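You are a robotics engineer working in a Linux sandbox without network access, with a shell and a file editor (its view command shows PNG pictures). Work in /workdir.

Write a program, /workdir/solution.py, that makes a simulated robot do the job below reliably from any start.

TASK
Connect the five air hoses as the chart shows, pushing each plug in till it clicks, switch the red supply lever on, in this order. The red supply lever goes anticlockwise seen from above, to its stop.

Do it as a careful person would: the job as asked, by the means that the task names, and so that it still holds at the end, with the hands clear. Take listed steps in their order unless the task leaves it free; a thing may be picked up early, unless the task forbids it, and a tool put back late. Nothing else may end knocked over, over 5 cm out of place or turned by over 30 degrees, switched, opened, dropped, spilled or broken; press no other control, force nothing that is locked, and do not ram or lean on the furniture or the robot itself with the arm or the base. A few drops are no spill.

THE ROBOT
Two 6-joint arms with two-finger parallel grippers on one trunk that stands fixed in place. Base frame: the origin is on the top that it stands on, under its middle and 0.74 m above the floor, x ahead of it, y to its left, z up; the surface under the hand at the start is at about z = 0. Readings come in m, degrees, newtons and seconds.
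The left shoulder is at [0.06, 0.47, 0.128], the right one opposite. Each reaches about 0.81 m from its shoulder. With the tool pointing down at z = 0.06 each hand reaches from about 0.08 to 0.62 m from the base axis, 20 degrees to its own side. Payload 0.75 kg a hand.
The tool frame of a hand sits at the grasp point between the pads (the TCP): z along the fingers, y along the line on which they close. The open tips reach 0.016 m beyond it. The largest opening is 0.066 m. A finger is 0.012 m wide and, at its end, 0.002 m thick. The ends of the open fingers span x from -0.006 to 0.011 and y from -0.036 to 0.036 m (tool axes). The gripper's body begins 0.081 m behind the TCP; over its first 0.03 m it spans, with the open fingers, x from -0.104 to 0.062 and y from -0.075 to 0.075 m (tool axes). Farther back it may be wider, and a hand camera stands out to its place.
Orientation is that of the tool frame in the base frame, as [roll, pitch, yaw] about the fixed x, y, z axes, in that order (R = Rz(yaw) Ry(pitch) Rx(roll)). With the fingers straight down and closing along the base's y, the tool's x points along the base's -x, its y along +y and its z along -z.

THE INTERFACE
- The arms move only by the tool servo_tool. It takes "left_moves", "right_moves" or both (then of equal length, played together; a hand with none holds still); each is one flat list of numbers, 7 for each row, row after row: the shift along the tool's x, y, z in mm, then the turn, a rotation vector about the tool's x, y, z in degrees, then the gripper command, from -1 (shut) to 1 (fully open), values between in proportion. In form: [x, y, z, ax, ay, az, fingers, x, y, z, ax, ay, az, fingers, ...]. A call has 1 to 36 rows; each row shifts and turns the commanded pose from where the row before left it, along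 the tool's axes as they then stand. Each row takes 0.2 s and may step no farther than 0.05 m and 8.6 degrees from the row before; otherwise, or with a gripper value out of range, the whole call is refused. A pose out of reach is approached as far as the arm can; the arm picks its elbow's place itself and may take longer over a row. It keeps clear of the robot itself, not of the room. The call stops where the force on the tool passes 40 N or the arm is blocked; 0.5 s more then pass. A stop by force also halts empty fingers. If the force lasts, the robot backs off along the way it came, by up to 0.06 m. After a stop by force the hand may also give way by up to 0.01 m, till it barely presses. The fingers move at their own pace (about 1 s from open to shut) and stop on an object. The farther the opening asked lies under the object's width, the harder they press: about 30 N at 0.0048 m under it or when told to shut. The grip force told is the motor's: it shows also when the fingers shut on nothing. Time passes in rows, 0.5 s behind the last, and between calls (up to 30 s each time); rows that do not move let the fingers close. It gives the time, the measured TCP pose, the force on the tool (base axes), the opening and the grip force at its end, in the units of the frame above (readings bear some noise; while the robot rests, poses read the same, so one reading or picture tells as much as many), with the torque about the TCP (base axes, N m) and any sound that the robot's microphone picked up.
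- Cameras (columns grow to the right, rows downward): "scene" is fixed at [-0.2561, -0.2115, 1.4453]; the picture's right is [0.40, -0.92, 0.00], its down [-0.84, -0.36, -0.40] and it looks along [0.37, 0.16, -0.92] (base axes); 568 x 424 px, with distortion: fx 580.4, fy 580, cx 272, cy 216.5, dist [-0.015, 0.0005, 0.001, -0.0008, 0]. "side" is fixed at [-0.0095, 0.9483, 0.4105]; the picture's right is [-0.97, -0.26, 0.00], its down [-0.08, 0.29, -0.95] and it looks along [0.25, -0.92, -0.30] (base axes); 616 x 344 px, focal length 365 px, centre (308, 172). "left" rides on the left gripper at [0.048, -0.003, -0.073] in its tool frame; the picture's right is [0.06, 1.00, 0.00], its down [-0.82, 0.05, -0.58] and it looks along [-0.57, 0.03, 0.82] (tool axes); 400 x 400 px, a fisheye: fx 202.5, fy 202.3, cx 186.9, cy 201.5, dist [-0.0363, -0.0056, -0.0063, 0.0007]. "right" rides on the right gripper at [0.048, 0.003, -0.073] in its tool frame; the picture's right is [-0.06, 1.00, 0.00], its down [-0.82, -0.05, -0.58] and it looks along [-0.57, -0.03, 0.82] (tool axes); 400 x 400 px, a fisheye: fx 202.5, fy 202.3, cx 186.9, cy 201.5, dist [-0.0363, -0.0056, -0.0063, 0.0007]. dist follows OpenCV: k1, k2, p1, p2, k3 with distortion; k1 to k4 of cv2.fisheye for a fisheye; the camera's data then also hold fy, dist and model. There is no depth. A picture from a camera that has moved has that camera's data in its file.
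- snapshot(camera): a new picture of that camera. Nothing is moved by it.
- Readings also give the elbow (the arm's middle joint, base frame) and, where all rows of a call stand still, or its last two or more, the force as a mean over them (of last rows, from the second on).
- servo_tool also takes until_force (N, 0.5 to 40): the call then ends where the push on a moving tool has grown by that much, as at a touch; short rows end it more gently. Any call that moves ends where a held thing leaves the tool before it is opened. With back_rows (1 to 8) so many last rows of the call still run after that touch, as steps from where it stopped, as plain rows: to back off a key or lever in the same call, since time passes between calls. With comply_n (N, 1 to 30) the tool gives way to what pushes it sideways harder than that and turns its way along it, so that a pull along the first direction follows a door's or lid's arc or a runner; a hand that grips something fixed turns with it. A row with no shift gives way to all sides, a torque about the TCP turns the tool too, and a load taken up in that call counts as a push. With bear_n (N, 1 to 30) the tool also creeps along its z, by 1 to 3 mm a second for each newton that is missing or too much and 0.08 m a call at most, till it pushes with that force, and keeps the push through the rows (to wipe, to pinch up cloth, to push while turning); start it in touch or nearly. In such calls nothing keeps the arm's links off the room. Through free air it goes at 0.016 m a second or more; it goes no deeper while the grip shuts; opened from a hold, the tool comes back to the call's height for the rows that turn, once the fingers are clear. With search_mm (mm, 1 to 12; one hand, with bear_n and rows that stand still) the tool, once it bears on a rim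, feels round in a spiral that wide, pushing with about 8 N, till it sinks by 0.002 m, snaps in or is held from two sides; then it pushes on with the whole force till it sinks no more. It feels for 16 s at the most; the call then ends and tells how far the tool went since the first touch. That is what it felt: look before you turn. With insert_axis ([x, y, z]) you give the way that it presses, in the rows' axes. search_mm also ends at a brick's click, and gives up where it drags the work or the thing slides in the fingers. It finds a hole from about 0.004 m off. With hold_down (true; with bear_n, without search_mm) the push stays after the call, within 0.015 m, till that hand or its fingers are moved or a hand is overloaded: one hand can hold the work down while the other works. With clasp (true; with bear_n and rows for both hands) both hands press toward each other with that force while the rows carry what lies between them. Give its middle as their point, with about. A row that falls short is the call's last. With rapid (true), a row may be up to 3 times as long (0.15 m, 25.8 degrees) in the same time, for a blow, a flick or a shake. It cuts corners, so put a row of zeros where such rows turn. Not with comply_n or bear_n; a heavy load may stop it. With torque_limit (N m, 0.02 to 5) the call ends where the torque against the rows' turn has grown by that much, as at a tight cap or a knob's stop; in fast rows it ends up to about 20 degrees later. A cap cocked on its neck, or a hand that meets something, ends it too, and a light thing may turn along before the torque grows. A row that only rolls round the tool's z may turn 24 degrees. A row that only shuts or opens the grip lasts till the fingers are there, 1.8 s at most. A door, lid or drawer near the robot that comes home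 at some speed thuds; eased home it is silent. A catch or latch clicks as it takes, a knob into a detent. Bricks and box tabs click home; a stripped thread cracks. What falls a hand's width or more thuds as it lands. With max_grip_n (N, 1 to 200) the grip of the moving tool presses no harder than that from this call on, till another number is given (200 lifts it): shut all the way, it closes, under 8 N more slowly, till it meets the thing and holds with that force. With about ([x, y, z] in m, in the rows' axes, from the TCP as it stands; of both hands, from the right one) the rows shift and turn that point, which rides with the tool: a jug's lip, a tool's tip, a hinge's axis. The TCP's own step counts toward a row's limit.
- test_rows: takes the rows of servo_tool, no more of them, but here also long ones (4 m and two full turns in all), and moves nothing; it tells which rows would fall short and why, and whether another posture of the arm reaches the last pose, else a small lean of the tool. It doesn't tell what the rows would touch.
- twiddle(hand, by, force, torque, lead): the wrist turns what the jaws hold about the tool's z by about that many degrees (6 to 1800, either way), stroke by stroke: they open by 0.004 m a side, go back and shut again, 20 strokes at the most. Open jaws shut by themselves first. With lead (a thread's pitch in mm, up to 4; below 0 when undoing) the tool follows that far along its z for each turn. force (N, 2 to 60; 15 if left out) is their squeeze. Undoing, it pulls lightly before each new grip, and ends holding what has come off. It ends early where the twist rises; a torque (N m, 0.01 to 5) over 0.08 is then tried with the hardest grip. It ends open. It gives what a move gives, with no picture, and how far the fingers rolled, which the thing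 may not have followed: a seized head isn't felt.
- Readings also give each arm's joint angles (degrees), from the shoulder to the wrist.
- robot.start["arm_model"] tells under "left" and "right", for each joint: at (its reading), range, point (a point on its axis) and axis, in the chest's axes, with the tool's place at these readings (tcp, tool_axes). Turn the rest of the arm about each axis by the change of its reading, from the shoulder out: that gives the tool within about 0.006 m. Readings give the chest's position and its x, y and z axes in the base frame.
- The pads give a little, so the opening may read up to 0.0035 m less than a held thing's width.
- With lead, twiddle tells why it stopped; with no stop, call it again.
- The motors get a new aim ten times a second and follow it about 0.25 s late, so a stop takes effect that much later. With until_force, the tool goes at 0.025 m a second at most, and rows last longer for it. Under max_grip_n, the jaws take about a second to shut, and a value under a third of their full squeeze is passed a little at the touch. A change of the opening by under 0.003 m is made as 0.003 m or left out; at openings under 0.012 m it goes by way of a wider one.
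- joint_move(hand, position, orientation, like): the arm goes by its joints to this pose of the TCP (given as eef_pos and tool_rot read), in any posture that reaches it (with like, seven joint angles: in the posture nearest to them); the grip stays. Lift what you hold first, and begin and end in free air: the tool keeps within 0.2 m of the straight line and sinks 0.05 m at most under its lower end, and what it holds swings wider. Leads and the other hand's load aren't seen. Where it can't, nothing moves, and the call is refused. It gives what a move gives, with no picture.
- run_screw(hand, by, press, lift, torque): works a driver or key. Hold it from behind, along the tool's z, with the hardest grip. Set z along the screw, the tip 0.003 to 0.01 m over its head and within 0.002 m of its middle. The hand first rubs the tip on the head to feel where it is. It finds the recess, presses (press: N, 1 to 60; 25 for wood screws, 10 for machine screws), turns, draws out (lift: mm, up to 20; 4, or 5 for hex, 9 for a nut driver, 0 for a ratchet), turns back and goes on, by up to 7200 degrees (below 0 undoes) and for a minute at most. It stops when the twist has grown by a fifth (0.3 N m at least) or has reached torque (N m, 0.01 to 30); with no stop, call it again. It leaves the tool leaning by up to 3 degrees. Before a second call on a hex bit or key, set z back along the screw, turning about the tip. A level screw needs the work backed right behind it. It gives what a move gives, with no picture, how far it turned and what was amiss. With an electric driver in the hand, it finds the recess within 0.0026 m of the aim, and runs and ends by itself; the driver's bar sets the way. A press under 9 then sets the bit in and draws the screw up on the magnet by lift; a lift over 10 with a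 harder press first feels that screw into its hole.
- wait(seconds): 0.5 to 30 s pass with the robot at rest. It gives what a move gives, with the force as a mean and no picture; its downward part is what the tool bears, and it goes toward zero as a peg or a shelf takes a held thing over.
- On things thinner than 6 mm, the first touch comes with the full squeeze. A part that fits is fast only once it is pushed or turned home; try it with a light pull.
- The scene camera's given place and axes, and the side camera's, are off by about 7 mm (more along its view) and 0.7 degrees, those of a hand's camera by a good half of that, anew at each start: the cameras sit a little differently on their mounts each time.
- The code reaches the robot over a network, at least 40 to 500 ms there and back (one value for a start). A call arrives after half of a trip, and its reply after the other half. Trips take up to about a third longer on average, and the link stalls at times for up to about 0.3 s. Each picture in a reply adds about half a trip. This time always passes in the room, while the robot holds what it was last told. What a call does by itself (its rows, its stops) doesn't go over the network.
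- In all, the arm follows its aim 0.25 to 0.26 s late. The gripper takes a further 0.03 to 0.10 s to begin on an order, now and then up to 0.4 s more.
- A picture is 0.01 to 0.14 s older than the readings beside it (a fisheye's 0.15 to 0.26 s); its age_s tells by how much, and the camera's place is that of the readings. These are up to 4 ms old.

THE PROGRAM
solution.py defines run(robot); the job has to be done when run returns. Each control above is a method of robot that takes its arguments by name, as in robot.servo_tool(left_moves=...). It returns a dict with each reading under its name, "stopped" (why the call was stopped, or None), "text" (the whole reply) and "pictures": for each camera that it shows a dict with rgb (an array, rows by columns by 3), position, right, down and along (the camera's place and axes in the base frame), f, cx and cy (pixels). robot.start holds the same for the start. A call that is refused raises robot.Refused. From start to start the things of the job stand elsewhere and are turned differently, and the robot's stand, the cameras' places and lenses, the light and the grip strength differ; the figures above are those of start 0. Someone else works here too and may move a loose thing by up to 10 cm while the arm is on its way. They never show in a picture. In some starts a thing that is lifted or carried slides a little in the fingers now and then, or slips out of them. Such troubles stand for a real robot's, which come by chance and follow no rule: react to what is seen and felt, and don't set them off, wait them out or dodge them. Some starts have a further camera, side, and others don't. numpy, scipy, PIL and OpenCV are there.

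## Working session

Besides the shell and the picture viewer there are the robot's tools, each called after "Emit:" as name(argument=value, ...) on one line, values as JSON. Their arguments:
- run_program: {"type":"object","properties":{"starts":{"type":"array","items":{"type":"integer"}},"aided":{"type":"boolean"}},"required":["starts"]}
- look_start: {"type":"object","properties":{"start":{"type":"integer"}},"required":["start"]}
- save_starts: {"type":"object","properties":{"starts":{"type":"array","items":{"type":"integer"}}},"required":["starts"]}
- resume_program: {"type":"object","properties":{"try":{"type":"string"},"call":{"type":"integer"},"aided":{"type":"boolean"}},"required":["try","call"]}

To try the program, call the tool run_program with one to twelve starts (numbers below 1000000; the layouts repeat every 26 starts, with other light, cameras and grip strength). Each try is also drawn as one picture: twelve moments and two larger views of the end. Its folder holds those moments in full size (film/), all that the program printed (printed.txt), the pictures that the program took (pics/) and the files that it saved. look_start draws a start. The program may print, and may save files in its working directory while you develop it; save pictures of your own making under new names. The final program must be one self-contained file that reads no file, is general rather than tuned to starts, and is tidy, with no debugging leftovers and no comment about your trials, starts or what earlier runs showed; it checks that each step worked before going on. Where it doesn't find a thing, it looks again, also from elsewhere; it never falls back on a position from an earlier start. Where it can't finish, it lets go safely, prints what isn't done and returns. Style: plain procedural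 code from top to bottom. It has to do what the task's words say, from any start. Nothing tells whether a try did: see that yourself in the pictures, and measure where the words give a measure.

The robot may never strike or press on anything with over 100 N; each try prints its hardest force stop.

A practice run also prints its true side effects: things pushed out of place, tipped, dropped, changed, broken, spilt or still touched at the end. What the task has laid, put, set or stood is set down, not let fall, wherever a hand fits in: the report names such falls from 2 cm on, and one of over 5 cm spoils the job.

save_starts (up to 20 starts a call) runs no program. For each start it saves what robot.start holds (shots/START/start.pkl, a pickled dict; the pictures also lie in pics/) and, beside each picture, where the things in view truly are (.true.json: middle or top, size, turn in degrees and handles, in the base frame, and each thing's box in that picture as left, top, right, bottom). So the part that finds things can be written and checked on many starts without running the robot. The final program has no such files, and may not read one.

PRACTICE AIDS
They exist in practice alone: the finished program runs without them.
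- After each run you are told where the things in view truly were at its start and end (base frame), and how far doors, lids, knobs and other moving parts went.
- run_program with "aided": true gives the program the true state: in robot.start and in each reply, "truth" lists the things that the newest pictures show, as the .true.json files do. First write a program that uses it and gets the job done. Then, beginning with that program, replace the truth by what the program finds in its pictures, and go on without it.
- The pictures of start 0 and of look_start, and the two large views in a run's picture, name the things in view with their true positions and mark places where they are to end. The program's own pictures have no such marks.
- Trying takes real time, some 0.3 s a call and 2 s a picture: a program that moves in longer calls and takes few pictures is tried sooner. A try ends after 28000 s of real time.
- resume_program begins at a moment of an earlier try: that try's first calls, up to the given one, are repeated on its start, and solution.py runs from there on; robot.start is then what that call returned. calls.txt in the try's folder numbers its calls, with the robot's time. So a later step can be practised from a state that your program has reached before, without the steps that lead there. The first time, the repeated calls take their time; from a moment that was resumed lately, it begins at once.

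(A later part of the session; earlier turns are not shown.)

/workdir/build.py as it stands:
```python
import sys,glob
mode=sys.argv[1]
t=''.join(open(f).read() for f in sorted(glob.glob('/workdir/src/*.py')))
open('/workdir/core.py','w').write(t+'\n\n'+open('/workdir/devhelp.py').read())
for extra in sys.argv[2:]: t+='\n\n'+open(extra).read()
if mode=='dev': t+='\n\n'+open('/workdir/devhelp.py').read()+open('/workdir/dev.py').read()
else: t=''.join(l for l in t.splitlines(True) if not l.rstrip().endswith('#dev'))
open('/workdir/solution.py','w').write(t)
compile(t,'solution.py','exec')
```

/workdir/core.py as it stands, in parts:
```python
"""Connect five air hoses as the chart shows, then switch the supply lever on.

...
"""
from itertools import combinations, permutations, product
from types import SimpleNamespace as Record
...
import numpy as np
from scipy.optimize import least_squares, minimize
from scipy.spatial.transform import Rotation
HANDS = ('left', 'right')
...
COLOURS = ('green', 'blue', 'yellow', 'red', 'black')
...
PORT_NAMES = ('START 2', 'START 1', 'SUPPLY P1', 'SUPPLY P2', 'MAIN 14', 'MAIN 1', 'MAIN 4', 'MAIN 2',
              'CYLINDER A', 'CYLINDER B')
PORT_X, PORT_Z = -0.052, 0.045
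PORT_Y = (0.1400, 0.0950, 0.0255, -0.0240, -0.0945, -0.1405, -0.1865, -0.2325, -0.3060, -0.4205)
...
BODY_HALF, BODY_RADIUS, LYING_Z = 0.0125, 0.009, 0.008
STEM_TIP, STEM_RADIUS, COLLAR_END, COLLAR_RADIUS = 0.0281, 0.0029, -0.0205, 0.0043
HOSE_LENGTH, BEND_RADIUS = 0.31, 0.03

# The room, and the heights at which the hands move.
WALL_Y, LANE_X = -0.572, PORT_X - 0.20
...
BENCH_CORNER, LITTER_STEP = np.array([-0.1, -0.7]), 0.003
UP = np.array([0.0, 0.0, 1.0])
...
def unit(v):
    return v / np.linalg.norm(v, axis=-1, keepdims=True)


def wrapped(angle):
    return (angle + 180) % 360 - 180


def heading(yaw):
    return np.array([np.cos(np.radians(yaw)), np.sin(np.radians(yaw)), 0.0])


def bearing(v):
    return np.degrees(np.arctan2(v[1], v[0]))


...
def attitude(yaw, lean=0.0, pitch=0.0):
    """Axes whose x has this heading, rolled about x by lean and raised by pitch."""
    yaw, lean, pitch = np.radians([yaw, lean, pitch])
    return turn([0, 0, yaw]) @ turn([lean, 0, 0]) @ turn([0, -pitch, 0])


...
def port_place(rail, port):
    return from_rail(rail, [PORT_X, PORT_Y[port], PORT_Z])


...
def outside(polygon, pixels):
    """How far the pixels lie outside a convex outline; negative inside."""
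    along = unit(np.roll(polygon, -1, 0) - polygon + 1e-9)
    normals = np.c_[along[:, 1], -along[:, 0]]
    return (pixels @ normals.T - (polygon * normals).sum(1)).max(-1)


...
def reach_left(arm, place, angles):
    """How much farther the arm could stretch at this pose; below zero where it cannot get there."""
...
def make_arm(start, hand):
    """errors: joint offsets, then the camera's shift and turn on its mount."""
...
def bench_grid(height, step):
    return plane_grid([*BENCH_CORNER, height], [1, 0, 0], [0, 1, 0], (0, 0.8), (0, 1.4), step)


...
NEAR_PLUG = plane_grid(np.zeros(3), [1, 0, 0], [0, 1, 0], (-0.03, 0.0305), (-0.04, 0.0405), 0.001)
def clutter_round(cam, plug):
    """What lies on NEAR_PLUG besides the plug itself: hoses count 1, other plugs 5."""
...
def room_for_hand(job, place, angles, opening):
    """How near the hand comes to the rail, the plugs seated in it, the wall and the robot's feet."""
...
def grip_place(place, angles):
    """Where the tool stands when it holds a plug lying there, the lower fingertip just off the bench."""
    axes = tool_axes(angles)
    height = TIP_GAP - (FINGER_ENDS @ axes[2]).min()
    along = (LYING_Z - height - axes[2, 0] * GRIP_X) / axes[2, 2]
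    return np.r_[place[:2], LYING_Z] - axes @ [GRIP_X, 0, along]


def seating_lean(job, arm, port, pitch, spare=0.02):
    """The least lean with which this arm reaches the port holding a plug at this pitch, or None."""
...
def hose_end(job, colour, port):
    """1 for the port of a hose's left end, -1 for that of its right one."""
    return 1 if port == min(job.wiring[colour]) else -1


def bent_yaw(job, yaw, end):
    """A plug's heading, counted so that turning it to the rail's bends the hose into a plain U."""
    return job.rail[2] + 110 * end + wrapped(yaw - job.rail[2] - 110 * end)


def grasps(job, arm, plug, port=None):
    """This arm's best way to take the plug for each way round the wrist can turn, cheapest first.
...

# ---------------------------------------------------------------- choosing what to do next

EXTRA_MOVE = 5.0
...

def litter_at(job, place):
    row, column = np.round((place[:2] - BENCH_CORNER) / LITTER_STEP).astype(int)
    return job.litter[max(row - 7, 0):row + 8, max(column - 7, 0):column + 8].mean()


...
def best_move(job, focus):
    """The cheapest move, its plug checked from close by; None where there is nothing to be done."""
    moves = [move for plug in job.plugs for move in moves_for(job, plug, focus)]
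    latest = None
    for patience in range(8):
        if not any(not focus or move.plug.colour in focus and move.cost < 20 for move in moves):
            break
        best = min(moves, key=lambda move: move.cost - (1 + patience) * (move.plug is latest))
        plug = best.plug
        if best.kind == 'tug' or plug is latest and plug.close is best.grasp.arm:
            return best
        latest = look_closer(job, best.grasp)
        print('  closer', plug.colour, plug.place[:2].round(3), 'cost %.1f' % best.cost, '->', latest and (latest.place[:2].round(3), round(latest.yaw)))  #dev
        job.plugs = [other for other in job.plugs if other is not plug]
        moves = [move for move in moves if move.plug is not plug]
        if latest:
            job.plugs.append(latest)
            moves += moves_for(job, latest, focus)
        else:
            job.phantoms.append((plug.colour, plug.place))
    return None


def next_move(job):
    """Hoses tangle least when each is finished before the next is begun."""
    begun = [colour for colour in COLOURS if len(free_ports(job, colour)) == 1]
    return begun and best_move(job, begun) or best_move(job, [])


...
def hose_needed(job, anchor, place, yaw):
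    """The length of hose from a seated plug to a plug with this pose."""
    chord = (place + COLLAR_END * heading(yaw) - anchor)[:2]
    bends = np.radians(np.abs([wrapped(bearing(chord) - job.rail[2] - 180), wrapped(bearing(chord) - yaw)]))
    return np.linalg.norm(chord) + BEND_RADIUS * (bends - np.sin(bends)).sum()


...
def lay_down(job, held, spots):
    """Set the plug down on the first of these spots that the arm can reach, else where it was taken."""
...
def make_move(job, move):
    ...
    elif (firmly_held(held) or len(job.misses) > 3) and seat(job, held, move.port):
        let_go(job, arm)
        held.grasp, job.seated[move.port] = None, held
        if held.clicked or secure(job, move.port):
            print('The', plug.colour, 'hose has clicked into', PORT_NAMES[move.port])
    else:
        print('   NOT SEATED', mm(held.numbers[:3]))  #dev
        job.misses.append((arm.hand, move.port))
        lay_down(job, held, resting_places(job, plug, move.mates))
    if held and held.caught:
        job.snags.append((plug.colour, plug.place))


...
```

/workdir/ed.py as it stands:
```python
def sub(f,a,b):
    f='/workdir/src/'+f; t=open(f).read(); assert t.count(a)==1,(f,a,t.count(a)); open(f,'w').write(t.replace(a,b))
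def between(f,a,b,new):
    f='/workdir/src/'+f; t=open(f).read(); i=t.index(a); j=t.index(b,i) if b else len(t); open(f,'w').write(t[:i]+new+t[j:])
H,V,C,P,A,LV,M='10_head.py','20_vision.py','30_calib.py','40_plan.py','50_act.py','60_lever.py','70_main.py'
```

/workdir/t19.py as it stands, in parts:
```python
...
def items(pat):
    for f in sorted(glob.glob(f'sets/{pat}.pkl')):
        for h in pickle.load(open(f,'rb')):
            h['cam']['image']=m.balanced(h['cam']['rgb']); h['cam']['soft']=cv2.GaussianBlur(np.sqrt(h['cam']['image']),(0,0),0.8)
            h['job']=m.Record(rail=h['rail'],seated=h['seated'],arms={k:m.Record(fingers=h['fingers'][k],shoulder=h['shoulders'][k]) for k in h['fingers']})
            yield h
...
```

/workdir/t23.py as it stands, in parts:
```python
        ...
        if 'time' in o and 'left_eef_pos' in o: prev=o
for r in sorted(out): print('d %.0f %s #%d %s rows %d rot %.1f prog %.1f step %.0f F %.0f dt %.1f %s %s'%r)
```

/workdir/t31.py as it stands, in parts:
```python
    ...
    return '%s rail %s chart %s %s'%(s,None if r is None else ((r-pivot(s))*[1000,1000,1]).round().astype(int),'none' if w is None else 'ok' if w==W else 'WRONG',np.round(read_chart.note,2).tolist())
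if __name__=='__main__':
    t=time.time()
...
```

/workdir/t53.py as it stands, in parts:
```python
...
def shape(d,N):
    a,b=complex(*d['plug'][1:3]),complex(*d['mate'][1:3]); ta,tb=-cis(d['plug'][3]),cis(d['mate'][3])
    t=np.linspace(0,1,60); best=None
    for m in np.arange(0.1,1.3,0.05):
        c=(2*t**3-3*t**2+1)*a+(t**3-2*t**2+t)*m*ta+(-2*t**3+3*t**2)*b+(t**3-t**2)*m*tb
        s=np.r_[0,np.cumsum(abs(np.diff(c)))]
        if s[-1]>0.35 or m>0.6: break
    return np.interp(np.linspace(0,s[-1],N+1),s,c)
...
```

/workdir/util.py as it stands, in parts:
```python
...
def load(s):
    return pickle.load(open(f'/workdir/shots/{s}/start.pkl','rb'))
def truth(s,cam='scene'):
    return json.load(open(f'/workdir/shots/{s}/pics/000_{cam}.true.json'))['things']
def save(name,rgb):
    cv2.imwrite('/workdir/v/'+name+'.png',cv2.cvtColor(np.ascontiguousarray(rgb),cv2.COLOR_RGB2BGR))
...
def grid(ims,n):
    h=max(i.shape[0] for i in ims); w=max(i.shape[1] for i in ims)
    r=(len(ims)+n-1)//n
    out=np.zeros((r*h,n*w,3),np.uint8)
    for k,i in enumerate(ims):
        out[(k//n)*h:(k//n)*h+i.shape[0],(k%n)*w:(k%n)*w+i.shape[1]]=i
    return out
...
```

```bash
cd /workdir && cat > e1.py <<'E'
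from ed import *
between(P,'# ---------------------------------------------------------------- choosing what to do next',None,'''# ---------------------------------------------------------------- foreseeing how the hoses will lie
# Seen from above, a hose is a line of complex numbers x + iy from the middle of one plug to that of the other.

def flat(place):
    return place[0] + 1j * place[1]


def phasor(yaw):
    return np.exp(1j * np.radians(yaw))


def on_rail(job, points):
    return (points - flat(job.rail)) * phasor(-job.rail[2])


def ramp(value, low, high):
    return np.clip((value - low) / (high - low), 0, 1)


def free_ports(job, colour):
    return [port for port in job.wiring[colour] if port not in job.seated]


def seated_end(job, port):
    return Record(place=port_place(job.rail, port) - BODY_HALF * heading(job.rail[2]), yaw=job.rail[2])


def anchor_of(job, colour):
    """The pose of the hose's one seated plug, or None."""
    return next((seated_end(job, port) for port in job.wiring[colour] if port in job.seated), None)


def other_end(job, plug):
    """The pose of the other plug on this one's hose; a guess where it has not been seen."""
    mates = [other for other in job.plugs if other.colour == plug.colour and other is not plug]
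    guess = Record(place=plug.place - LINE_LENGTH * heading(plug.yaw), yaw=plug.yaw + 180)
    return anchor_of(job, plug.colour) or (mates + [guess])[0]


def hose_lines(starts, end):
    """The lines from plugs with these poses to the other end of their hose."""
    t, last = np.linspace(0, 1, LINKS + 1), flat(end.place)
    first, way = np.array([[flat(start.place), phasor(start.yaw)] for start in starts]).T[..., None]
    bulge = LINE_LENGTH + 1.1 * np.maximum(LINE_LENGTH - np.abs(last - first), 0)
    return first + (last - first) * t * t * (3 - 2 * t) + bulge * t * (t - 1) * ((1 - t) * way + t * phasor(end.yaw))


def end_yaw(lines):
    """The heading of the plug at the start of each line."""
    return np.angle(lines[..., 0] - lines[..., 1], deg=True)


def dragged(job, lines, places, turns):
    """The lines after their first plugs have been carried to these places and turned by so much on the way.

    Each link follows the one before it as far as the hose bends. Also gives the tracks of the trailing plugs.
    """
    lines = lines * np.ones((len(places), 1))
    start, end, yaw, tracks = on_rail(job, lines[:, 0]), on_rail(job, places), end_yaw(lines), []
    for t in np.linspace(0, 1, 17)[1:]:
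        x = (start + (end - start) * t).real
        x += ramp(min(t, 1 - t), 0, 0.3) * (np.abs((end - start).imag) > 0.06) * np.minimum(LANE_X + 0.03 - x, 0)
        before, way = lines + 0.7 * np.gradient(lines, axis=1), -phasor(yaw + turns * ramp(t, 0, 0.85))
        lines[:, 0] = flat(job.rail) + (x + 1j * (start + (end - start) * ramp(t, 0, 0.7)).imag) * phasor(job.rail[2])
        for link, limit in enumerate(np.linspace(9, 55, LINKS)):
            bend = np.angle((before[:, link + 1] - lines[:, link]) / way, deg=True)
            way = way * phasor(0.28 * bend + 0.72 * np.clip(bend, -limit, limit))
            lines[:, link + 1] = lines[:, link] + way * LINE_LENGTH / LINKS
        tracks.append(lines[:, -1].copy())
    return lines, np.transpose(tracks)


def plugged(job, colour, lines, port):
    """The lines after their first plugs have gone into this port, the trailing plugs' tracks, and the turns made."""
    turns = job.rail[2] - bent_yaw(job, end_yaw(lines), hose_end(job, colour, port))
    return *dragged(job, lines, np.full(len(lines), flat(seated_end(job, port).place)), turns), turns


def loop_line(job, colour):
    left, right = (seated_end(job, port) for port in sorted(job.wiring[colour]))
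    return hose_lines([left], right)[0]


def inside_loop(job, colour, points):
    """How far the points lie within the loop that this hose makes once it is connected; negative outside."""
    line = loop_line(job, colour)
    return ((np.asarray(points)[..., None] - line[:-1]) * phasor(-np.angle(np.diff(line), deg=True))).imag.min(-1)


def near_loops(job, points, margin):
    """From 0 for points that far outside all connected hoses' loops to 1 for those in one or on its edge."""
    inside = [inside_loop(job, colour, points) for colour in COLOURS if not free_ports(job, colour)]
    return ramp(np.max(inside, 0), -margin, -margin / 2) if inside else np.zeros(np.shape(points))


def gap_between(paths, line):
    """How near each of these paths comes to a line."""
    points = np.interp(np.linspace(0, LINKS, 3 * LINKS + 1), range(LINKS + 1), line)
    return np.abs(paths[..., None] - points).min((-1, -2))


def note_lines(job):
    job.lines = {plug.colour: hose_lines([plug], other_end(job, plug))[0] for plug in job.plugs}


# ---------------------------------------------------------------- choosing what to do next
# Costs are counted so that picking a plug up once more than needed costs EXTRA_MOVE.

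def awkwardness(job, colour, lines, port):
    """What it costs before the first plug of each line can go into the port."""
    places, excess = lines[:, 0], np.inf
    yaws = bent_yaw(job, end_yaw(lines), hose_end(job, colour, port))
    for arm in job.servers[port]:
        offset = places - flat(arm.shoulder)
        excess = np.minimum(excess, np.maximum(np.abs(np.abs(offset) - 0.38) - 0.16, 0) / 0.07
                            + np.maximum(np.abs(yaws - np.angle(offset, deg=True)) - 150, 0) / 40)
    cornered = (ramp(np.abs(places), 0.12, 0.06) + ramp(on_rail(job, places).real - PORT_X, -0.075, -0.025)
                + near_loops(job, places, 0.03) / 2)
    return EXTRA_MOVE * (np.minimum(excess + cornered, 1) + 0.15 * excess + cornered)


def at_rail_foot(job, port, points, far):
    """Whether the points are so near this port that a plug seated there would be in the way of the hand."""
    offset = on_rail(job, points)
    return (offset.real > PORT_X - far) & (np.abs(offset.imag - PORT_Y[port]) < far - 0.03)


def aftermath(job, colour, lines, port):
    """What is left to do for a loose hose after the first plug of each line has gone into the port.

    Also gives the trailing plugs' tracks.
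    """
    after, tracks, turns = plugged(job, colour, lines, port)
    last, end = next(other for other in job.wiring[colour] if other != port), hose_end(job, colour, port)
    return (1.5 * awkwardness(job, colour, after[:, ::-1], last) + 5 * at_rail_foot(job, port, after[:, -1], 0.13)
            + np.maximum(np.abs(end * turns + 80) - 90, 0) / 12), tracks


def prospects(job, colour, lines):
    """What it costs beyond the plain moves to connect a hose that lies along each line, its first plug loose."""
    ports = free_ports(job, colour)
    if len(ports) == 1:
        return 1.5 * awkwardness(job, colour, lines, ports[0])
    return np.min([awkwardness(job, colour, way, port) + aftermath(job, colour, way, port)[0]
                   for way in (lines, lines[:, ::-1]) for port in ports], 0)


def covering_cost(job, colour, other, lines):
    """What speaks against connecting one hose while another lies loose along each of these lines."""
    (left, right), (first, last) = sorted(job.wiring[colour]), sorted(job.wiring[other])
    inside = inside_loop(job, colour, lines)
    hose = ramp(inside.max(1), -0.03, 0.0) * (2 if first < left and right < last else 12)
    plugs = 6 * ramp(inside[:, [0, -1]], -0.055, -0.025).sum(1)
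    at_foot = 4 * np.any([at_rail_foot(job, port, lines[:, [0, -1]], 0.1) for port in (left, right)], (0, 2))
    stiff = PORT_Y[left] - PORT_Y[right] > 0.7 * HOSE_LENGTH
    return hose + plugs + at_foot + 4 * (stiff and any(left < port < right for port in free_ports(job, other)))


def hindrances(job):
    """For each ordered pair of loose hoses, what speaks against connecting the first before the second."""
    riders = {(plug.colour, colour) for plug in job.plugs for point in plug.hose for colour in point.under}
    return {(colour, other): covering_cost(job, colour, other, job.lines[other][None])[0] + 4 * ((colour, other) in riders)
            for colour, other in permutations(job.lines, 2)}


def hindrance_of(table, colour):
    return sum(cost for (first, _), cost in table.items() if first == colour)


def least_hindrance(job, table, focus):
    """What speaks against the best hose to connect next, and against the best order of all."""
    orders = [order for order in permutations(job.lines) if not focus or order[0] in focus] or [()]
    return (reduce(np.minimum, [hindrance_of(table, colour) for colour in focus or job.lines]),
            reduce(np.minimum, [sum(table[pair] for pair in combinations(order, 2)) for order in orders]))


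def sweeping_cost(job, colour, tracks):
    """What speaks against a trailing plug's tracks: it takes along the hoses that it is drawn across."""
    tracks = np.where(np.abs(tracks - tracks[:, :1]) > 0.02, tracks, np.inf)
    return sum(3 * ramp(gap_between(tracks, line), 0.025, 0.012) for other, line in job.lines.items() if other != colour)


def leaving_cost(job, plug, lines, focus):
    """What speaks against moving the plug so that its hose is left along each of these lines, less what is gained."""
    colour, places, table = plug.colour, lines[:, 0], hindrances(job)
    after, others = dict(table), {other: line for other, line in job.lines.items() if other != colour}
    for other, line in others.items():
        after[other, colour] = covering_cost(job, other, colour, lines) + 4 * (gap_between(lines, line) < 0.02)
    (next_now, all_now), (next_after, all_after) = (least_hindrance(job, costs, focus) for costs in (table, after))
    own_turn = hindrance_of(table, colour) if not focus or colour in focus else np.inf
    cost = np.minimum(own_turn, 3 + 1.6 * next_after - 0.6 * next_now) + 0.25 * (all_after - all_now)
    cost = cost + sum(4 * ramp(np.abs(places - end), 0.06, 0.025) for line in others.values() for end in line[[0, -1]])
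    cost = cost + 8 * litter_at(job, places) + 6 * near_loops(job, places, 0.04) + 6 * ramp(np.abs(lines).min(1), 0.08, 0.04)
    allowed = (places.real > 0.02) & (on_rail(job, places).real < PORT_X - 0.07) & (np.abs(places - flat(plug.place)) > 0.02)
    return np.where(allowed, cost + prospects(job, colour, lines) + 2 * np.abs(places - flat(plug.place)), np.inf)


def resting_places(job, plug, focus):
    """Where the plug could be laid down with its hose at ease, and what each place costs: cheapest first."""
    anchor, far_end, spots = anchor_of(job, plug.colour), other_end(job, plug), []
    if anchor is None:
        for x, y, bend in product(np.arange(0.05, job.rail[0] + PORT_X - 0.1, 0.03), np.arange(-0.39, 0.43, 0.04), (0, -35, 35)):
            place = np.array([x, y, LYING_Z])
            spots.append(Record(place=place, yaw=plug.yaw + wrapped(bearing(place - far_end.place) + bend - plug.yaw),
                                cost=abs(bend) / 70 + 12 * max(HOSE_LENGTH - np.linalg.norm(place - far_end.place), 0)))
        lines, tracks = dragged(job, hose_lines([plug], far_end), np.array([flat(spot.place) for spot in spots]),
                                np.array([spot.yaw - plug.yaw for spot in spots]))
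        costs = leaving_cost(job, plug, lines, focus) + sweeping_cost(job, plug.colour, tracks)
    else:
        end = hose_end(job, plug.colour, free_ports(job, plug.colour)[0])
        for arc, chord, bend in product(range(-45, 166, 15), (1.0, 0.85), (0, -25, 25)):
            way = chord * (HOSE_LENGTH + 0.01) * np.sinc(arc / 360) * heading(job.rail[2] + end * (180 - arc / 2))
            place = anchor.place + COLLAR_END * heading(anchor.yaw) + way
            spots.append(Record(place=np.r_[place[:2], LYING_Z], yaw=job.rail[2] + end * (180 - arc) + bend,
                                cost=abs(bend) / 50 + 3 * (1 - chord) + max(arc - 90, 0) / 60))
        costs = leaving_cost(job, plug, hose_lines(spots, anchor), focus)
    for spot, cost in zip(spots, costs):
        spot.cost += cost
    return sorted((spot for spot in spots if spot.cost < np.inf), key=lambda spot: spot.cost)


def laying_angles(job, grasp, spot):
    """The tool's angles when it lays the plug on the spot, or None where the arm cannot do that."""
    yaw, ports = grasp.plug.yaw, free_ports(job, grasp.plug.colour)
    if len(ports) == 1:
        yaw = bent_yaw(job, yaw, hose_end(job, grasp.plug.colour, ports[0]))
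    angles = grasp.angles + [spot.yaw - yaw, 0, 0]
    return angles if fits_at(job, grasp.arm, grip_place(spot.place, angles), angles) else None


def fits_at(job, arm, place, angles):
    """Whether the hand can stand there and rise from there."""
    return (min(reach_left(arm, place + up * UP, angles) for up in (0, 0.05)) > 0.004
            and room_for_hand(job, place, angles, 0.03) > 0.012)


def pinned_length(job, plug):
    """How far behind the plug a connected hose lies over its hose, within a hand's width; else zero."""
    return max([point.length for point in plug.hose[:6] for colour in point.under if not free_ports(job, colour)] + [0])


def lifting_cost(job, plug):
    """What speaks against lifting the plug: other hoses that would come up with it."""
    snagged = sum(colour == plug.colour and np.linalg.norm(place - plug.place) < 0.04 for colour, place in job.snags)
    return 8.0 * (snagged + bool(pinned_length(job, plug))) + 2.0 * any(point.under for point in plug.hose[:6])


def lever_arm(job, arm, port):
    """How far the port's axis passes from the arm's first joint, which bears most of the push."""
    return abs((port_place(job.rail, port) - arm.shoulder) @ heading(job.rail[2] + 90))


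def seatings(job, plug, focus):
    """Moves that take the plug to a port."""
    ports, line = free_ports(job, plug.colour), hose_lines([plug], other_end(job, plug))
    for port in ports if not focus or plug.colour in focus else []:
        cost = hindrance_of(hindrances(job), plug.colour)
        if len(ports) == 2:
            left, tracks = aftermath(job, plug.colour, line, port)
            cost += (left + sweeping_cost(job, plug.colour, tracks))[0]
        for arm in job.servers[port]:
            weakness = 30 * max(lever_arm(job, arm, port) - 0.45, 0) + job.misses.count((arm.hand, port))
            for grasp in grasps(job, arm, plug, port):
                yield Record(kind='seat', grasp=grasp, port=port, cost=cost + weakness)


def shiftings(job, plug, focus):
    """Moves that lay the plug where it can be taken better, or out of the way of another hose."""
    spots = resting_places(job, plug, focus)
    for arm in job.arms.values():
        near = [spot for spot in spots if np.linalg.norm((spot.place - arm.shoulder)[:2]) < 0.6][:80]
        for grasp in grasps(job, arm, plug):
            spot = next((spot for spot in near if laying_angles(job, grasp, spot) is not None), None)
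            if spot:
                yield Record(kind='shift', grasp=grasp, spot=spot, cost=EXTRA_MOVE - 1.5 + spot.cost)


def tuggings(job, plug, focus):
    """Moves that draw the plug out into the open by its hose."""
    anchor, pinned = anchor_of(job, plug.colour), pinned_length(job, plug)
    for pinch in [point for point in plug.hose[1::2] if point.length > pinned + 0.025]:
        pulls, trailing = [], pinch.length - COLLAR_END
        for way, far in product(range(-100, 101, 20), (0.07, 0.11, 0.15)):
            end = pinch.place + far * heading(job.rail[2] + 180 + way)
            back = plug.place - end
            if np.linalg.norm(back) > trailing + 0.04 and (
                    anchor is None or np.linalg.norm(end - anchor.place) < HOSE_LENGTH - pinch.length - 0.035):
                pulls.append(Record(place=end + trailing * unit(back), yaw=bearing(back), by=end - pinch.place,
                                    cost=abs(way) / 100))
        if not pulls:
            continue
        costs = leaving_cost(job, plug, hose_lines(pulls, other_end(job, plug)), focus) + [pull.cost for pull in pulls]
        pinch.clutter = clutter_round(pinch.cam, pinch)
        for grasp in [grasp for arm in job.arms.values() for grasp in grasps(job, arm, pinch)[:2]]:
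            for i in np.argsort(costs)[:np.isfinite(costs).sum()]:
                if all(fits_at(job, grasp.arm, grasp.place + share * pulls[i].by, grasp.angles) for share in (1, 0.6)):
                    yield Record(kind='tug', grasp=grasp, pull=pulls[i].by, cost=EXTRA_MOVE + 2 + costs[i] + 10 * pinch.length)
                    break


def moves_for(job, plug, focus):
    """What can be done with this plug: records with a kind, a grasp and a cost, which counts what is left to do.

    While hoses of the focus colours are being finished, other plugs are only moved out of their way.
    """
    needed = prospects(job, plug.colour, hose_lines([plug], other_end(job, plug)))[0]
    lifting, shifting, moves = lifting_cost(job, plug), 1.5 * job.shifts.count(plug.colour), []
    in_the_way = any(cost > 3 for (first, second), cost in hindrances(job).items()
                     if second == plug.colour and (not focus or first in focus))
    if focus and plug.colour not in focus and not in_the_way:
        return []
    for kind, extra, enough in ((seatings, lifting, 1.5), (shiftings, lifting + shifting, 9.0 + shifting),
                                (tuggings, 2 + shifting, 0)):
        for move in kind(job, plug, focus):
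            move.plug = plug
            move.cost += move.grasp.cost + 3 * plug.doubt - needed
            move.cost = max(move.cost, move.cost / 4) + extra
            moves.append(move)
        if any(move.cost < enough for move in moves):
            break
    return moves
''')
sub(H,'from itertools import','from functools import reduce\nfrom itertools import')
sub(H,'HOSE_LENGTH, BEND_RADIUS = 0.31, 0.03','HOSE_LENGTH, BEND_RADIUS = 0.31, 0.03\nLINE_LENGTH, LINKS, EXTRA_MOVE = 0.35, 10, 5.0')
sub(A,'''def litter_at(job, place):
    row, column = np.round((place[:2] - BENCH_CORNER) / LITTER_STEP).astype(int)
    return job.litter[max(row - 7, 0):row + 8, max(column - 7, 0):column + 8].mean()
''','''def litter_at(job, points):
    cells = (points - flat(BENCH_CORNER)) / LITTER_STEP
    return map_coordinates(cv2.blur(job.litter, (15, 15)), [cells.real, cells.imag], order=1)
''')
sub(H,'from scipy.optimize','from scipy.ndimage import map_coordinates\nfrom scipy.optimize')
sub(A,'''    moves = [move for plug in job.plugs for move in moves_for(job, plug, focus)]
    latest = None
''','''    note_lines(job)
    moves, latest = [move for plug in job.plugs for move in moves_for(job, plug, focus)], None
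''')
sub(A,'''            job.plugs.append(latest)
''','''            job.plugs.append(latest)
            note_lines(job)
''')
sub(A,'lay_down(job, held, resting_places(job, plug, move.mates))','lay_down(job, held, resting_places(job, plug, [plug.colour]))')
sub(A,'chord = (place + COLLAR_END * heading(yaw) - anchor)[:2]','chord = (place + COLLAR_END * heading(yaw) - anchor.place - COLLAR_END * heading(anchor.yaw))[:2]')
sub(A,'''    begun = [colour for colour in COLOURS if len(free_ports(job, colour)) == 1]''','''    begun = list({plug.colour for plug in job.plugs if len(free_ports(job, plug.colour)) == 1})''')
E
python3 e1.py && python3 build.py dev && cat > psim.py <<'E'
# planner alone, on the layouts' true plug places, with the chain model as the world
from core import *; from util import *
import core,sys,time,copy
def make_job(s):
    st=load(s); T=[t for c in ('scene','left','right') for t in truth(s,c)]
    piv=[t['pivot'] for t in T if 'lever' in t['name']]
    piv=piv[0] if piv else [0.369 if s in(2,3,24) else 0.319 if s==12 else 0.419,0.119 if s in (3,18,20) else 0.169]
    job=Record(arms={h:make_arm(st,h) for h in HANDS},rail=np.array([piv[0],piv[1],0]),wiring=dict(green=(1,2),blue=(3,5),yellow=(0,4),red=(6,8),black=(7,9)),seated={},plugs=[],failures=[],misses=[],shifts=[],snags=[],phantoms=[],litter=np.zeros(bench_grid(0,LITTER_STEP).shape[:2]))
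    job.servers=[[a for a in job.arms.values() if seating_lean(job,a,p,10) is not None] for p in range(10)]
    W={}
    for c in COLOURS:
        h=[t for t in T if t['name']==c+' air hose']
        if not h: print('missing',c); continue
        k=np.array(h[0]['corners']); a,b=flat(k[0]),flat(k[1]); u=(b-a)/abs(b-a)
        W[c]=np.linspace(a-0.02*u,b+0.02*u,11)
    return job,W
def observe(job,W):
    job.plugs=[]; job.litter[:]=0
    dense={c:np.interp(np.linspace(0,10,200),range(11),l) for c,l in W.items()}
    for c,l in W.items():
        z=(dense[c]-flat(BENCH_CORNER))/LITTER_STEP
        for p in z: cv2.circle(job.litter,(int(p.imag),int(p.real)),1,1.0,-1)
        n=len(free_ports(job,c))
        for ln in [l[::-1],l][:n]:
            p=Record(colour=c,place=np.array([ln[0].real,ln[0].imag,LYING_Z]),yaw=float(end_yaw(ln)),doubt=0,hose=[],line=ln)
            g=p.place+NEAR_PLUG@attitude(p.yaw).T; g=g[...,0]+1j*g[...,1]; p.clutter=np.zeros(g.shape)
            for o,d in dense.items():
                if o!=c:
                    d=d[abs(d-ln[0])<0.06]
                    if len(d): p.clutter+=abs(g[...,None]-d).min(-1)<0.003
                    for e in W[o][[0,-1]]: p.clutter+=5*(abs(g-e)<0.011)
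            job.plugs.append(p)
    note_lines(job)
COL=dict(green=(0,160,0),blue=(40,80,255),yellow=(230,190,0),red=(230,0,0),black=(0,0,0))
def draw(job,W,text):
    im=np.full((130,270,3),200,np.uint8); px=lambda z:np.c_[135-np.imag(z)*260,120-np.real(z)*260].astype(np.int32)
    cv2.line(im,tuple(px(job.rail[0]+PORT_X+1j*(job.rail[1]+0.16))[0].tolist()),tuple(px(job.rail[0]+PORT_X+1j*(job.rail[1]-0.45))[0].tolist()),(90,90,90),3); cv2.circle(im,(135,120),10,(90,90,90),-1)
    for c,l in W.items():
        cv2.polylines(im,[px(l)],False,COL[c],1,cv2.LINE_AA)
        for e in px(l[[0,-1]]): cv2.circle(im,tuple(e.tolist()),3,COL[c],-1)
    cv2.putText(im,text,(2,12),0,0.4,(0,0,0),1); cv2.rectangle(im,(0,0),(269,129),(0,0,0),1); return im
def simulate(s,verbose=0):
    job,W=make_job(s); out=[]; ims=[]
    for n in range(24):
        observe(job,W)
        if not job.plugs: break
        begun=[c for c in W if len(free_ports(job,c))==1]
        mv=[m for p in job.plugs for m in moves_for(job,p,begun)]
        if begun and not any(m.plug.colour in begun and m.cost<20 for m in mv): mv=[m for p in job.plugs for m in moves_for(job,p,[])]
        if not mv: out.append('STUCK'); break
        mv.sort(key=lambda m:m.cost); m=mv[0]; p=m.plug; c=p.colour; tab=hindrances(job); h=hindrance_of(tab,c)
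        if verbose:
            print(n,{k[:3]:round(hindrance_of(tab,k),1) for k in job.lines},' | '.join('%.1f %s %s'%(x.cost,x.plug.colour[:3],PORT_NAMES[x.port] if x.kind=='seat' else x.spot.place[:2].round(2)) for x in mv[:5]))
        name={'black':'K'}.get(c,c[0].upper())
        out.append((name+str(m.port)+('!%d'%h if h>2.5 and len(free_ports(job,c))==1 else '') if m.kind=='seat' else name.lower()+'~')+('(%d)'%m.cost if m.cost>6 else ''))
        ims.append(draw(job,W,'%d: %s'%(s,out[-1])))
        if m.kind=='seat':
            W[c]=plugged(job,c,p.line[None],m.port)[0][0] if len(free_ports(job,c))==2 else loop_line(job,c)
            job.seated[m.port]=Record(colour=c)
        else:
            job.shifts.append(c); a=anchor_of(job,c)
            W[c]=hose_lines([m.spot],a)[0][::-1] if a else dragged(job,p.line[None],np.array([flat(m.spot.place)]),np.array([m.spot.yaw-p.yaw]))[0][0]
    return out,ims
if __name__=='__main__':
    v='-v' in sys.argv; all_=[]
    for s in [int(a) for a in sys.argv[1:] if a!='-v']:
        t=time.time(); out,ims=simulate(s,v); print(s,len(out),' '.join(out),'%.0fs'%(time.time()-t),flush=True); all_+=ims+[ims[0]*0]*(-len(ims)%6)
    save('a',grid(all_[:54],6))
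E
python3 psim.py 18 8 12
```

```text
/workdir/psim.py:14: RuntimeWarning: invalid value encountered in scalar divide
  k=np.array(h[0]['corners']); a,b=flat(k[0]),flat(k[1]); u=(b-a)/abs(b-a)
Traceback (most recent call last):
  File "/workdir/psim.py", line 67, in <module>
    t=time.time(); out,ims=simulate(s,v); print(s,len(out),' '.join(out),'%.0fs'%(time.time()-t),flush=True); all_+=ims+[ims[0]*0]*(-len(ims)%6)
                           ~~~~~~~~^^^^^
  File "/workdir/psim.py", line 45, in simulate
    observe(job,W)
    ~~~~~~~^^^^^^^
  File "/workdir/psim.py", line 22, in observe
    for p in z: cv2.circle(job.litter,(int(p.imag),int(p.real)),1,1.0,-1)
                                       ~~~^^^^^^^^
ValueError: cannot convert float NaN to integer
```

```bash
cd /workdir && sed -i 's/a,b=flat(k\[0\]),flat(k\[1\]); u=/a,b=flat(k[k[:,1].argmax()]),flat(k[k[:,1].argmin()]); u=/' psim.py && python3 psim.py 18 8 12
```

```text
18 13 b~ K9 K7 r~ G2 G1 y~ R8 R6 B5 B3 Y0 Y4 5s
8 12 K9 K7 y~ b~ R8 R6!2 G2 G1 B3 B5 Y4 Y0 4s
12 13 G1 y~ G2 b~ B5 B3 K7 K9 r~ R6 R8 Y4 Y0 5s
```

View /workdir/v/a.png

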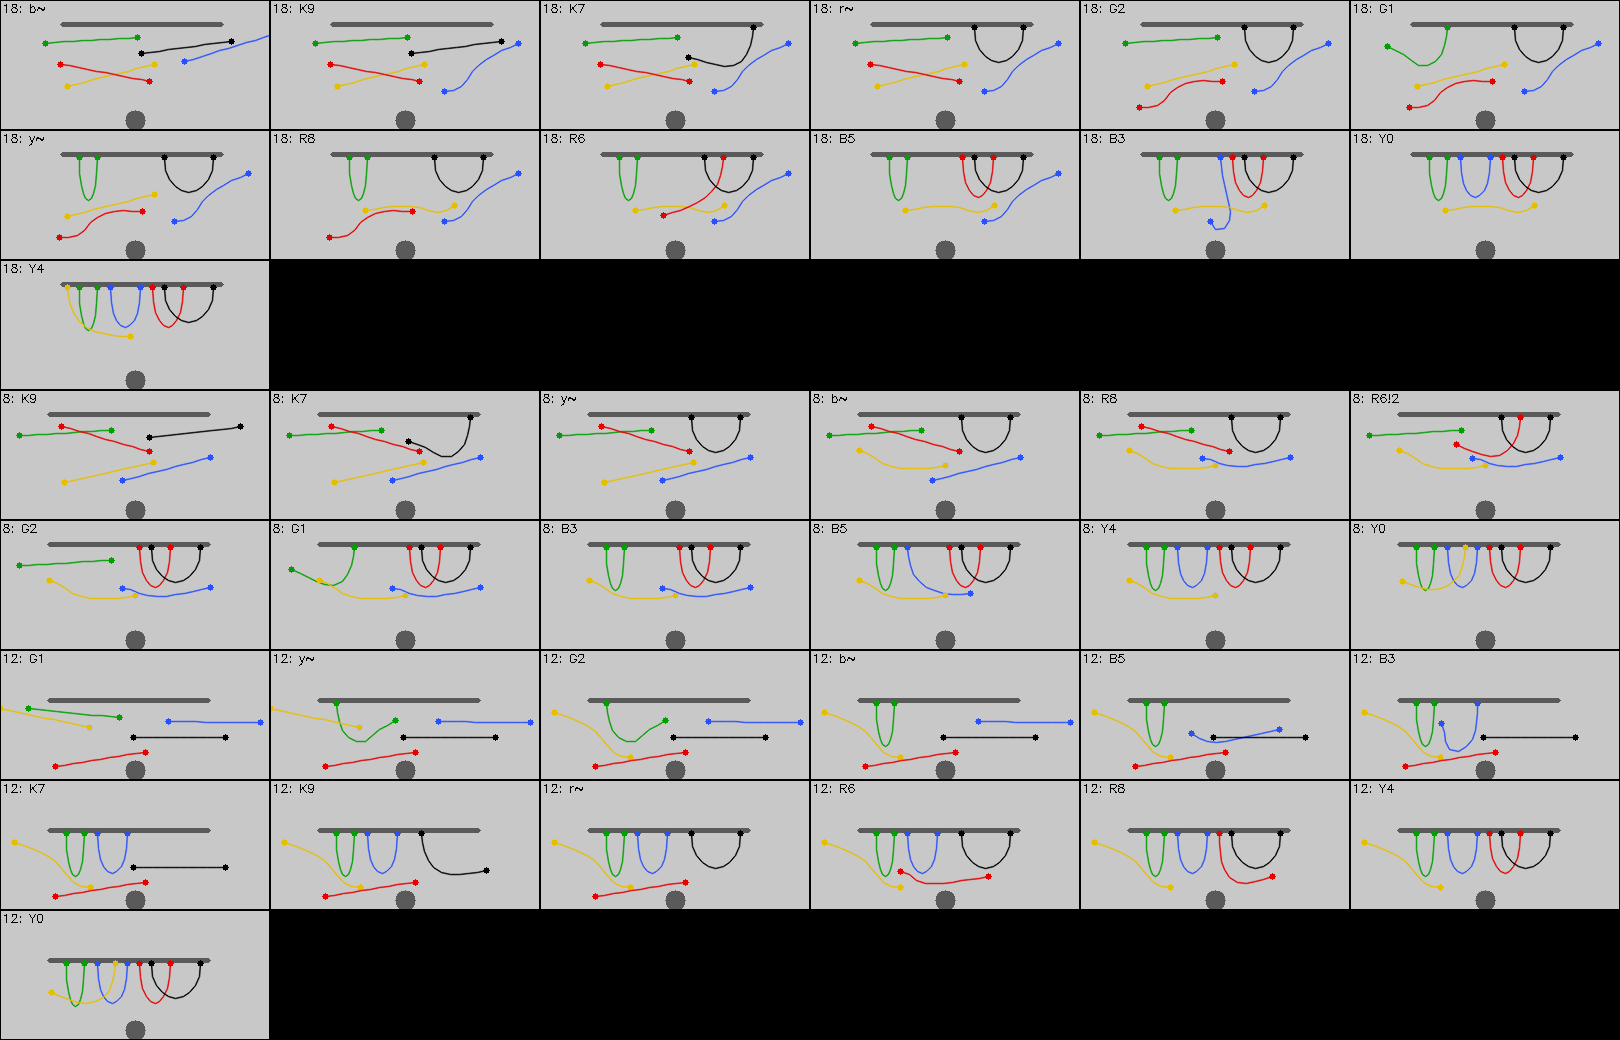

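```bash
cd /workdir && cat > e2.py <<'E'
from ed import *
between(P,'def least_hindrance(','def sweeping_cost','')
between(P,'def leaving_cost(','def resting_places','''def leaving_cost(job, plug, lines, focus):
    """What it costs to go on after the plug has been moved so that its hose is left along each of these lines.

    Either this hose is connected next, or another one whose way has been cleared.
    """
    colour, places, table = plug.colour, lines[:, 0], hindrances(job)
    left, before = (prospects(job, colour, state) for state in (lines, job.lines[colour][None]))
    going_on = left + (hindrance_of(table, colour) if not focus or colour in focus else np.inf)
    cost = (8 * litter_at(job, places) + 6 * near_loops(job, places, 0.04) + 6 * ramp(np.abs(lines).min(1), 0.08, 0.04)
            + 2 * np.abs(places - flat(plug.place)))
    for other, line in job.lines.items():
        if other != colour:
            change = covering_cost(job, other, colour, lines) + 4 * (gap_between(lines, line) < 0.02) - table[other, colour]
            cleared = 3 + hindrance_of(table, other) + 1.6 * change + np.maximum(left - before, 0)
            going_on = np.where((change < -2) & (not focus or other in focus), np.minimum(going_on, cleared), going_on)
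            cost += 0.2 * np.maximum(change, change / 2) + 4 * ramp(np.abs(places[:, None] - line[[0, -1]]), 0.06, 0.025).sum(1)
    allowed = (places.real > 0.02) & (on_rail(job, places).real < PORT_X - 0.07) & (np.abs(places - flat(plug.place)) > 0.02)
    return np.where(allowed, cost + going_on, np.inf)


''')
between(P,'def moves_for(',None,'''def moves_for(job, plug, focus):
    """What can be done with this plug: records with a kind, a grasp and a cost, which counts what is left to do.

    While hoses of the focus colours are being finished, other plugs are only moved out of their way.
    """
    lifting, shifting, moves = lifting_cost(job, plug), 1.5 * job.shifts.count(plug.colour), []
    for kind, extra in ((seatings, lifting), (shiftings, lifting + shifting), (tuggings, 2 + shifting)):
        for move in kind(job, plug, focus):
            move.plug, move.cost = plug, move.cost + move.grasp.cost + 3 * plug.doubt + extra
            moves.append(move)
    return moves
''')
sub(P,'''    for pinch in [point for point in plug.hose[1::2] if point.length > pinned + 0.025]:''','''    for pinch in [point for point in plug.hose[1::2] if point.length > pinned + 0.025]:''')
sub(P,'''        if not pulls:
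            continue
        costs = leaving_cost(job, plug, hose_lines(pulls, other_end(job, plug)), focus) + [pull.cost for pull in pulls]
''','''        costs = leaving_cost(job, plug, hose_lines(pulls, other_end(job, plug)), focus) if pulls else np.inf
        if np.isinf(costs).all():
            continue
        costs += [pull.cost for pull in pulls]
''')
sub(P,'''        for grasp in grasps(job, arm, plug):
            spot =''','''        for grasp in grasps(job, arm, plug) if near else []:
            spot =''')
E
python3 e2.py && python3 build.py dev && python3 psim.py $(seq 0 25)
```

```text
0 15 r~ g~ k~ b~ G1 G2 B3 B5 K7 K9 Y4 Y0 r~ R6 R8 9s
1 15 r~ K9 K7 y~ g~ y~ B5 B3 G1 G2 Y0 Y4 r~ R6 R8 8s
2 15 b~ k~ r~ K7 K9 R8 R6 g~ b~(6) B5 B3 G1(6) G2 Y0 Y4 9s
3 16 r~ b~ G2 G1 k~ y~ r~(6) R8 R6 K7(9) B5(10) B3 y~(7) Y4 Y0 STUCK 9s
4 16 r~ g~ k~ K9 K7 G1 G2 y~ b~ B3 B5 r~ R6 R8 Y4 Y0 10s
5 13 k~ K7 K9 r~ g~ R8 R6 G1 G2 B5 B3 Y0 Y4 7s
6 15 k~ r~ g~ K7 K9 R6 R8 G1 G2 y~ Y0 Y4!4 b~ B5 B3 8s
7 16 k~ r~ g~ R8 R6 y~ K7 K9 b~ B5 B3 Y0 Y4!4 g~ G2 G1 8s
8 14 r~ g~ G2 G1 k~ K7 K9 B3 B5 y~ Y4 Y0 R8 R6 7s
9 13 g~ k~ G2 G1 K7 K9 R6 R8 B3 B5 y~ Y0 Y4 7s
10 15 g~ b~ G1 G2 k~ K9 K7 R6 R8 Y0 Y4!4 b~ b~(7) B5 B3 8s
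11 16 g~ r~ K9 K7 b~ G1 G2!2 b~ B3 B5 y~ Y0 Y4 r~ R6 R8 8s
12 16 b~ g~ k~ y~ G1 G2 Y0(6) Y4!4 K7(8) K9 r~(9) R6 R8 b~(10) B3(10) B5 8s
13 14 k~ r~ g~ R8 R6 K7 K9 G1 G2 b~ B3 B5 Y0 Y4 8s
14 15 b~ r~ g~ G1 G2 K7 K9 y~ Y0 Y4!4 B5 B3 r~ R6 R8 8s
15 14 k~ r~ R8 R6 K7 K9 g~ y~ G1 G2 B3 B5 Y4 Y0 8s
16 13 r~ g~ k~ G1 G2 R8 R6!2 B3 B5 Y0 Y4 K9 K7 7s
17 15 g~ k~ y~ K7 K9 b~ B3 B5 r~ G1 G2 Y0 Y4 R6 R8 8s
18 14 b~ r~ G2 G1 K9 K7 y~ R8 R6 Y4 Y0!4 b~ B5 B3 7s
19 14 b~ K9 K7 r~ g~ G1 G2 R6 R8 Y0 Y4!4 b~ B5 B3 7s
20 14 k~ r~ g~ R8 R6 K7 K9 G1 G2 Y4 Y0!4 b~ B5 B3 9s
21 13 k~ K7 K9 r~ y~ G1 G2 R8 R6 B3 B5 Y0 Y4 7s
22 15 k~ K7 K9 y~ r~ g~ R8 R6 G1 G2 B5 B3 y~(6) Y0 Y4 8s
23 14 r~ g~ k~ K7 K9 G1 G2 B3 B5!3 Y4 Y0 r~ R6 R8 7s
24 14 g~ K9 K7 r~ y~ G1 G2 Y0 Y4!4 B5 B3 r~(6) R6 R8 7s
25 15 b~ r~ K7 K9 g~ y~ G2 G1 B3 B5 Y4 Y0 r~ R8 R6 8s
```

```bash
cd /workdir && python3 - <<'E'
from ed import *
sub(P,'cleared = 3 + hindrance_of(table, other) + 1.6 * change + np.maximum(left - before, 0)','cleared = 3 + 0.5 * (hindrance_of(table, other) + change) + np.maximum(left - before, 0)')
sub(P,'0.2 * np.maximum(change, change / 2)','0.2 * np.maximum(change, change / 4)')
E
python3 build.py dev && python3 psim.py $(seq 0 25)
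```

```text
0 14 r~ g~ G1 G2 b~(6) K9 K7(9) B3 B5 Y4 Y0 r~ R6 R8 7s
1 13 K9 K7 r~ y~(6) R8 R6 g~(9) G1 G2 Y0 Y4!4 B3 B5 8s
2 13 b~(7) k~ K7 K9 R8 R6 G1 G2 b~(6) B5 B3 Y0 Y4 7s
3 13 b~(7) r~(7) G2 G1 Y0 Y4!4(13) k~(6) R6 R8 K7(9) B5(10) B3 STUCK 7s
4 14 g~ K9 K7 r~ R6 R8 G1 G2 y~(6) b~(6) B3 B5 Y4 Y0 8s
5 11 k~ K7 K9 R8 R6 G2 G1 B5 B3 Y0 Y4 5s
6 11 K7 K9 R8 R6 G1 G2 Y4 Y0!4 b~ B5 B3 4s
7 13 K9 K7 r~ R8 R6 g~(6) G1 G2 Y0 Y4!4 b~ B5 B3 5s
8 12 K9 K7 r~(6) G2 G1 b~ B5 B3 Y0 Y4 R6 R8 5s
9 11 K9 K7 G2 G1 R6 R8 B3 B5 y~ Y0 Y4 4s
10 11 G2 G1 b~ B3 B5 K9 K7 R6 R8 Y0 Y4 5s
11 12 g~(6) K9 K7 r~(6) G1 G2 B3 B5 Y0 Y4 R6 R8 6s
12 14 b~(6) y~(7) G1 G2!2 K7(9) K9 b~(7) B5 B3 Y4 Y0 r~(8) R8 R6 6s
13 13 K9 K7 r~ R8 R6 g~(6) G2 G1 b~ B3 B5 Y0 Y4 6s
14 13 b~ K7 K9 r~ G1 G2 Y0 Y4!4 R8 R6 b~ B3 B5 6s
15 12 K7 K9 r~ R8 R6 G2 G1 y~(6) B3 B5 Y4 Y0 5s
16 13 g~ k~ K9 K7 r~ R8 R6 G1 G2 B3 B5 Y0 Y4 6s
17 13 g~ K9 K7 r~ R6 R8 G1 G2!6 Y4(7) Y0!4 b~ B5 B3 6s
18 13 b~ K9 K7 r~(6) G2 G1 Y0 Y4!4 R8 R6 b~ B5 B3 6s
19 14 b~ K9 K7 g~(8) r~ R8 R6 G1 G2 Y0 Y4!4 b~ B5 B3 7s
20 11 K9 K7 R8 R6 G2 G1 Y4 Y0!4 b~ B5 B3 4s
21 11 K9 K7 r~ R6 R8 G1 G2!6 Y4 Y0!4 B3 B5 5s
22 12 K7 K9 y~ R8 R6 G2 G1 B5 B3 y~(6) Y0 Y4 5s
23 12 K7 K9!4 r~(6) G1 G2 B3 B5!3 Y4 Y0 r~ R6 R8 5s
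24 13 g~ K9 K7 r~(11) G1 G2 Y0 Y4!4 B3 B5 r~(6) R6 R8 5s
25 13 b~ K7 K9 r~ R8 R6 G1 G2 y~(6) B3 B5 Y0 Y4 5s
```

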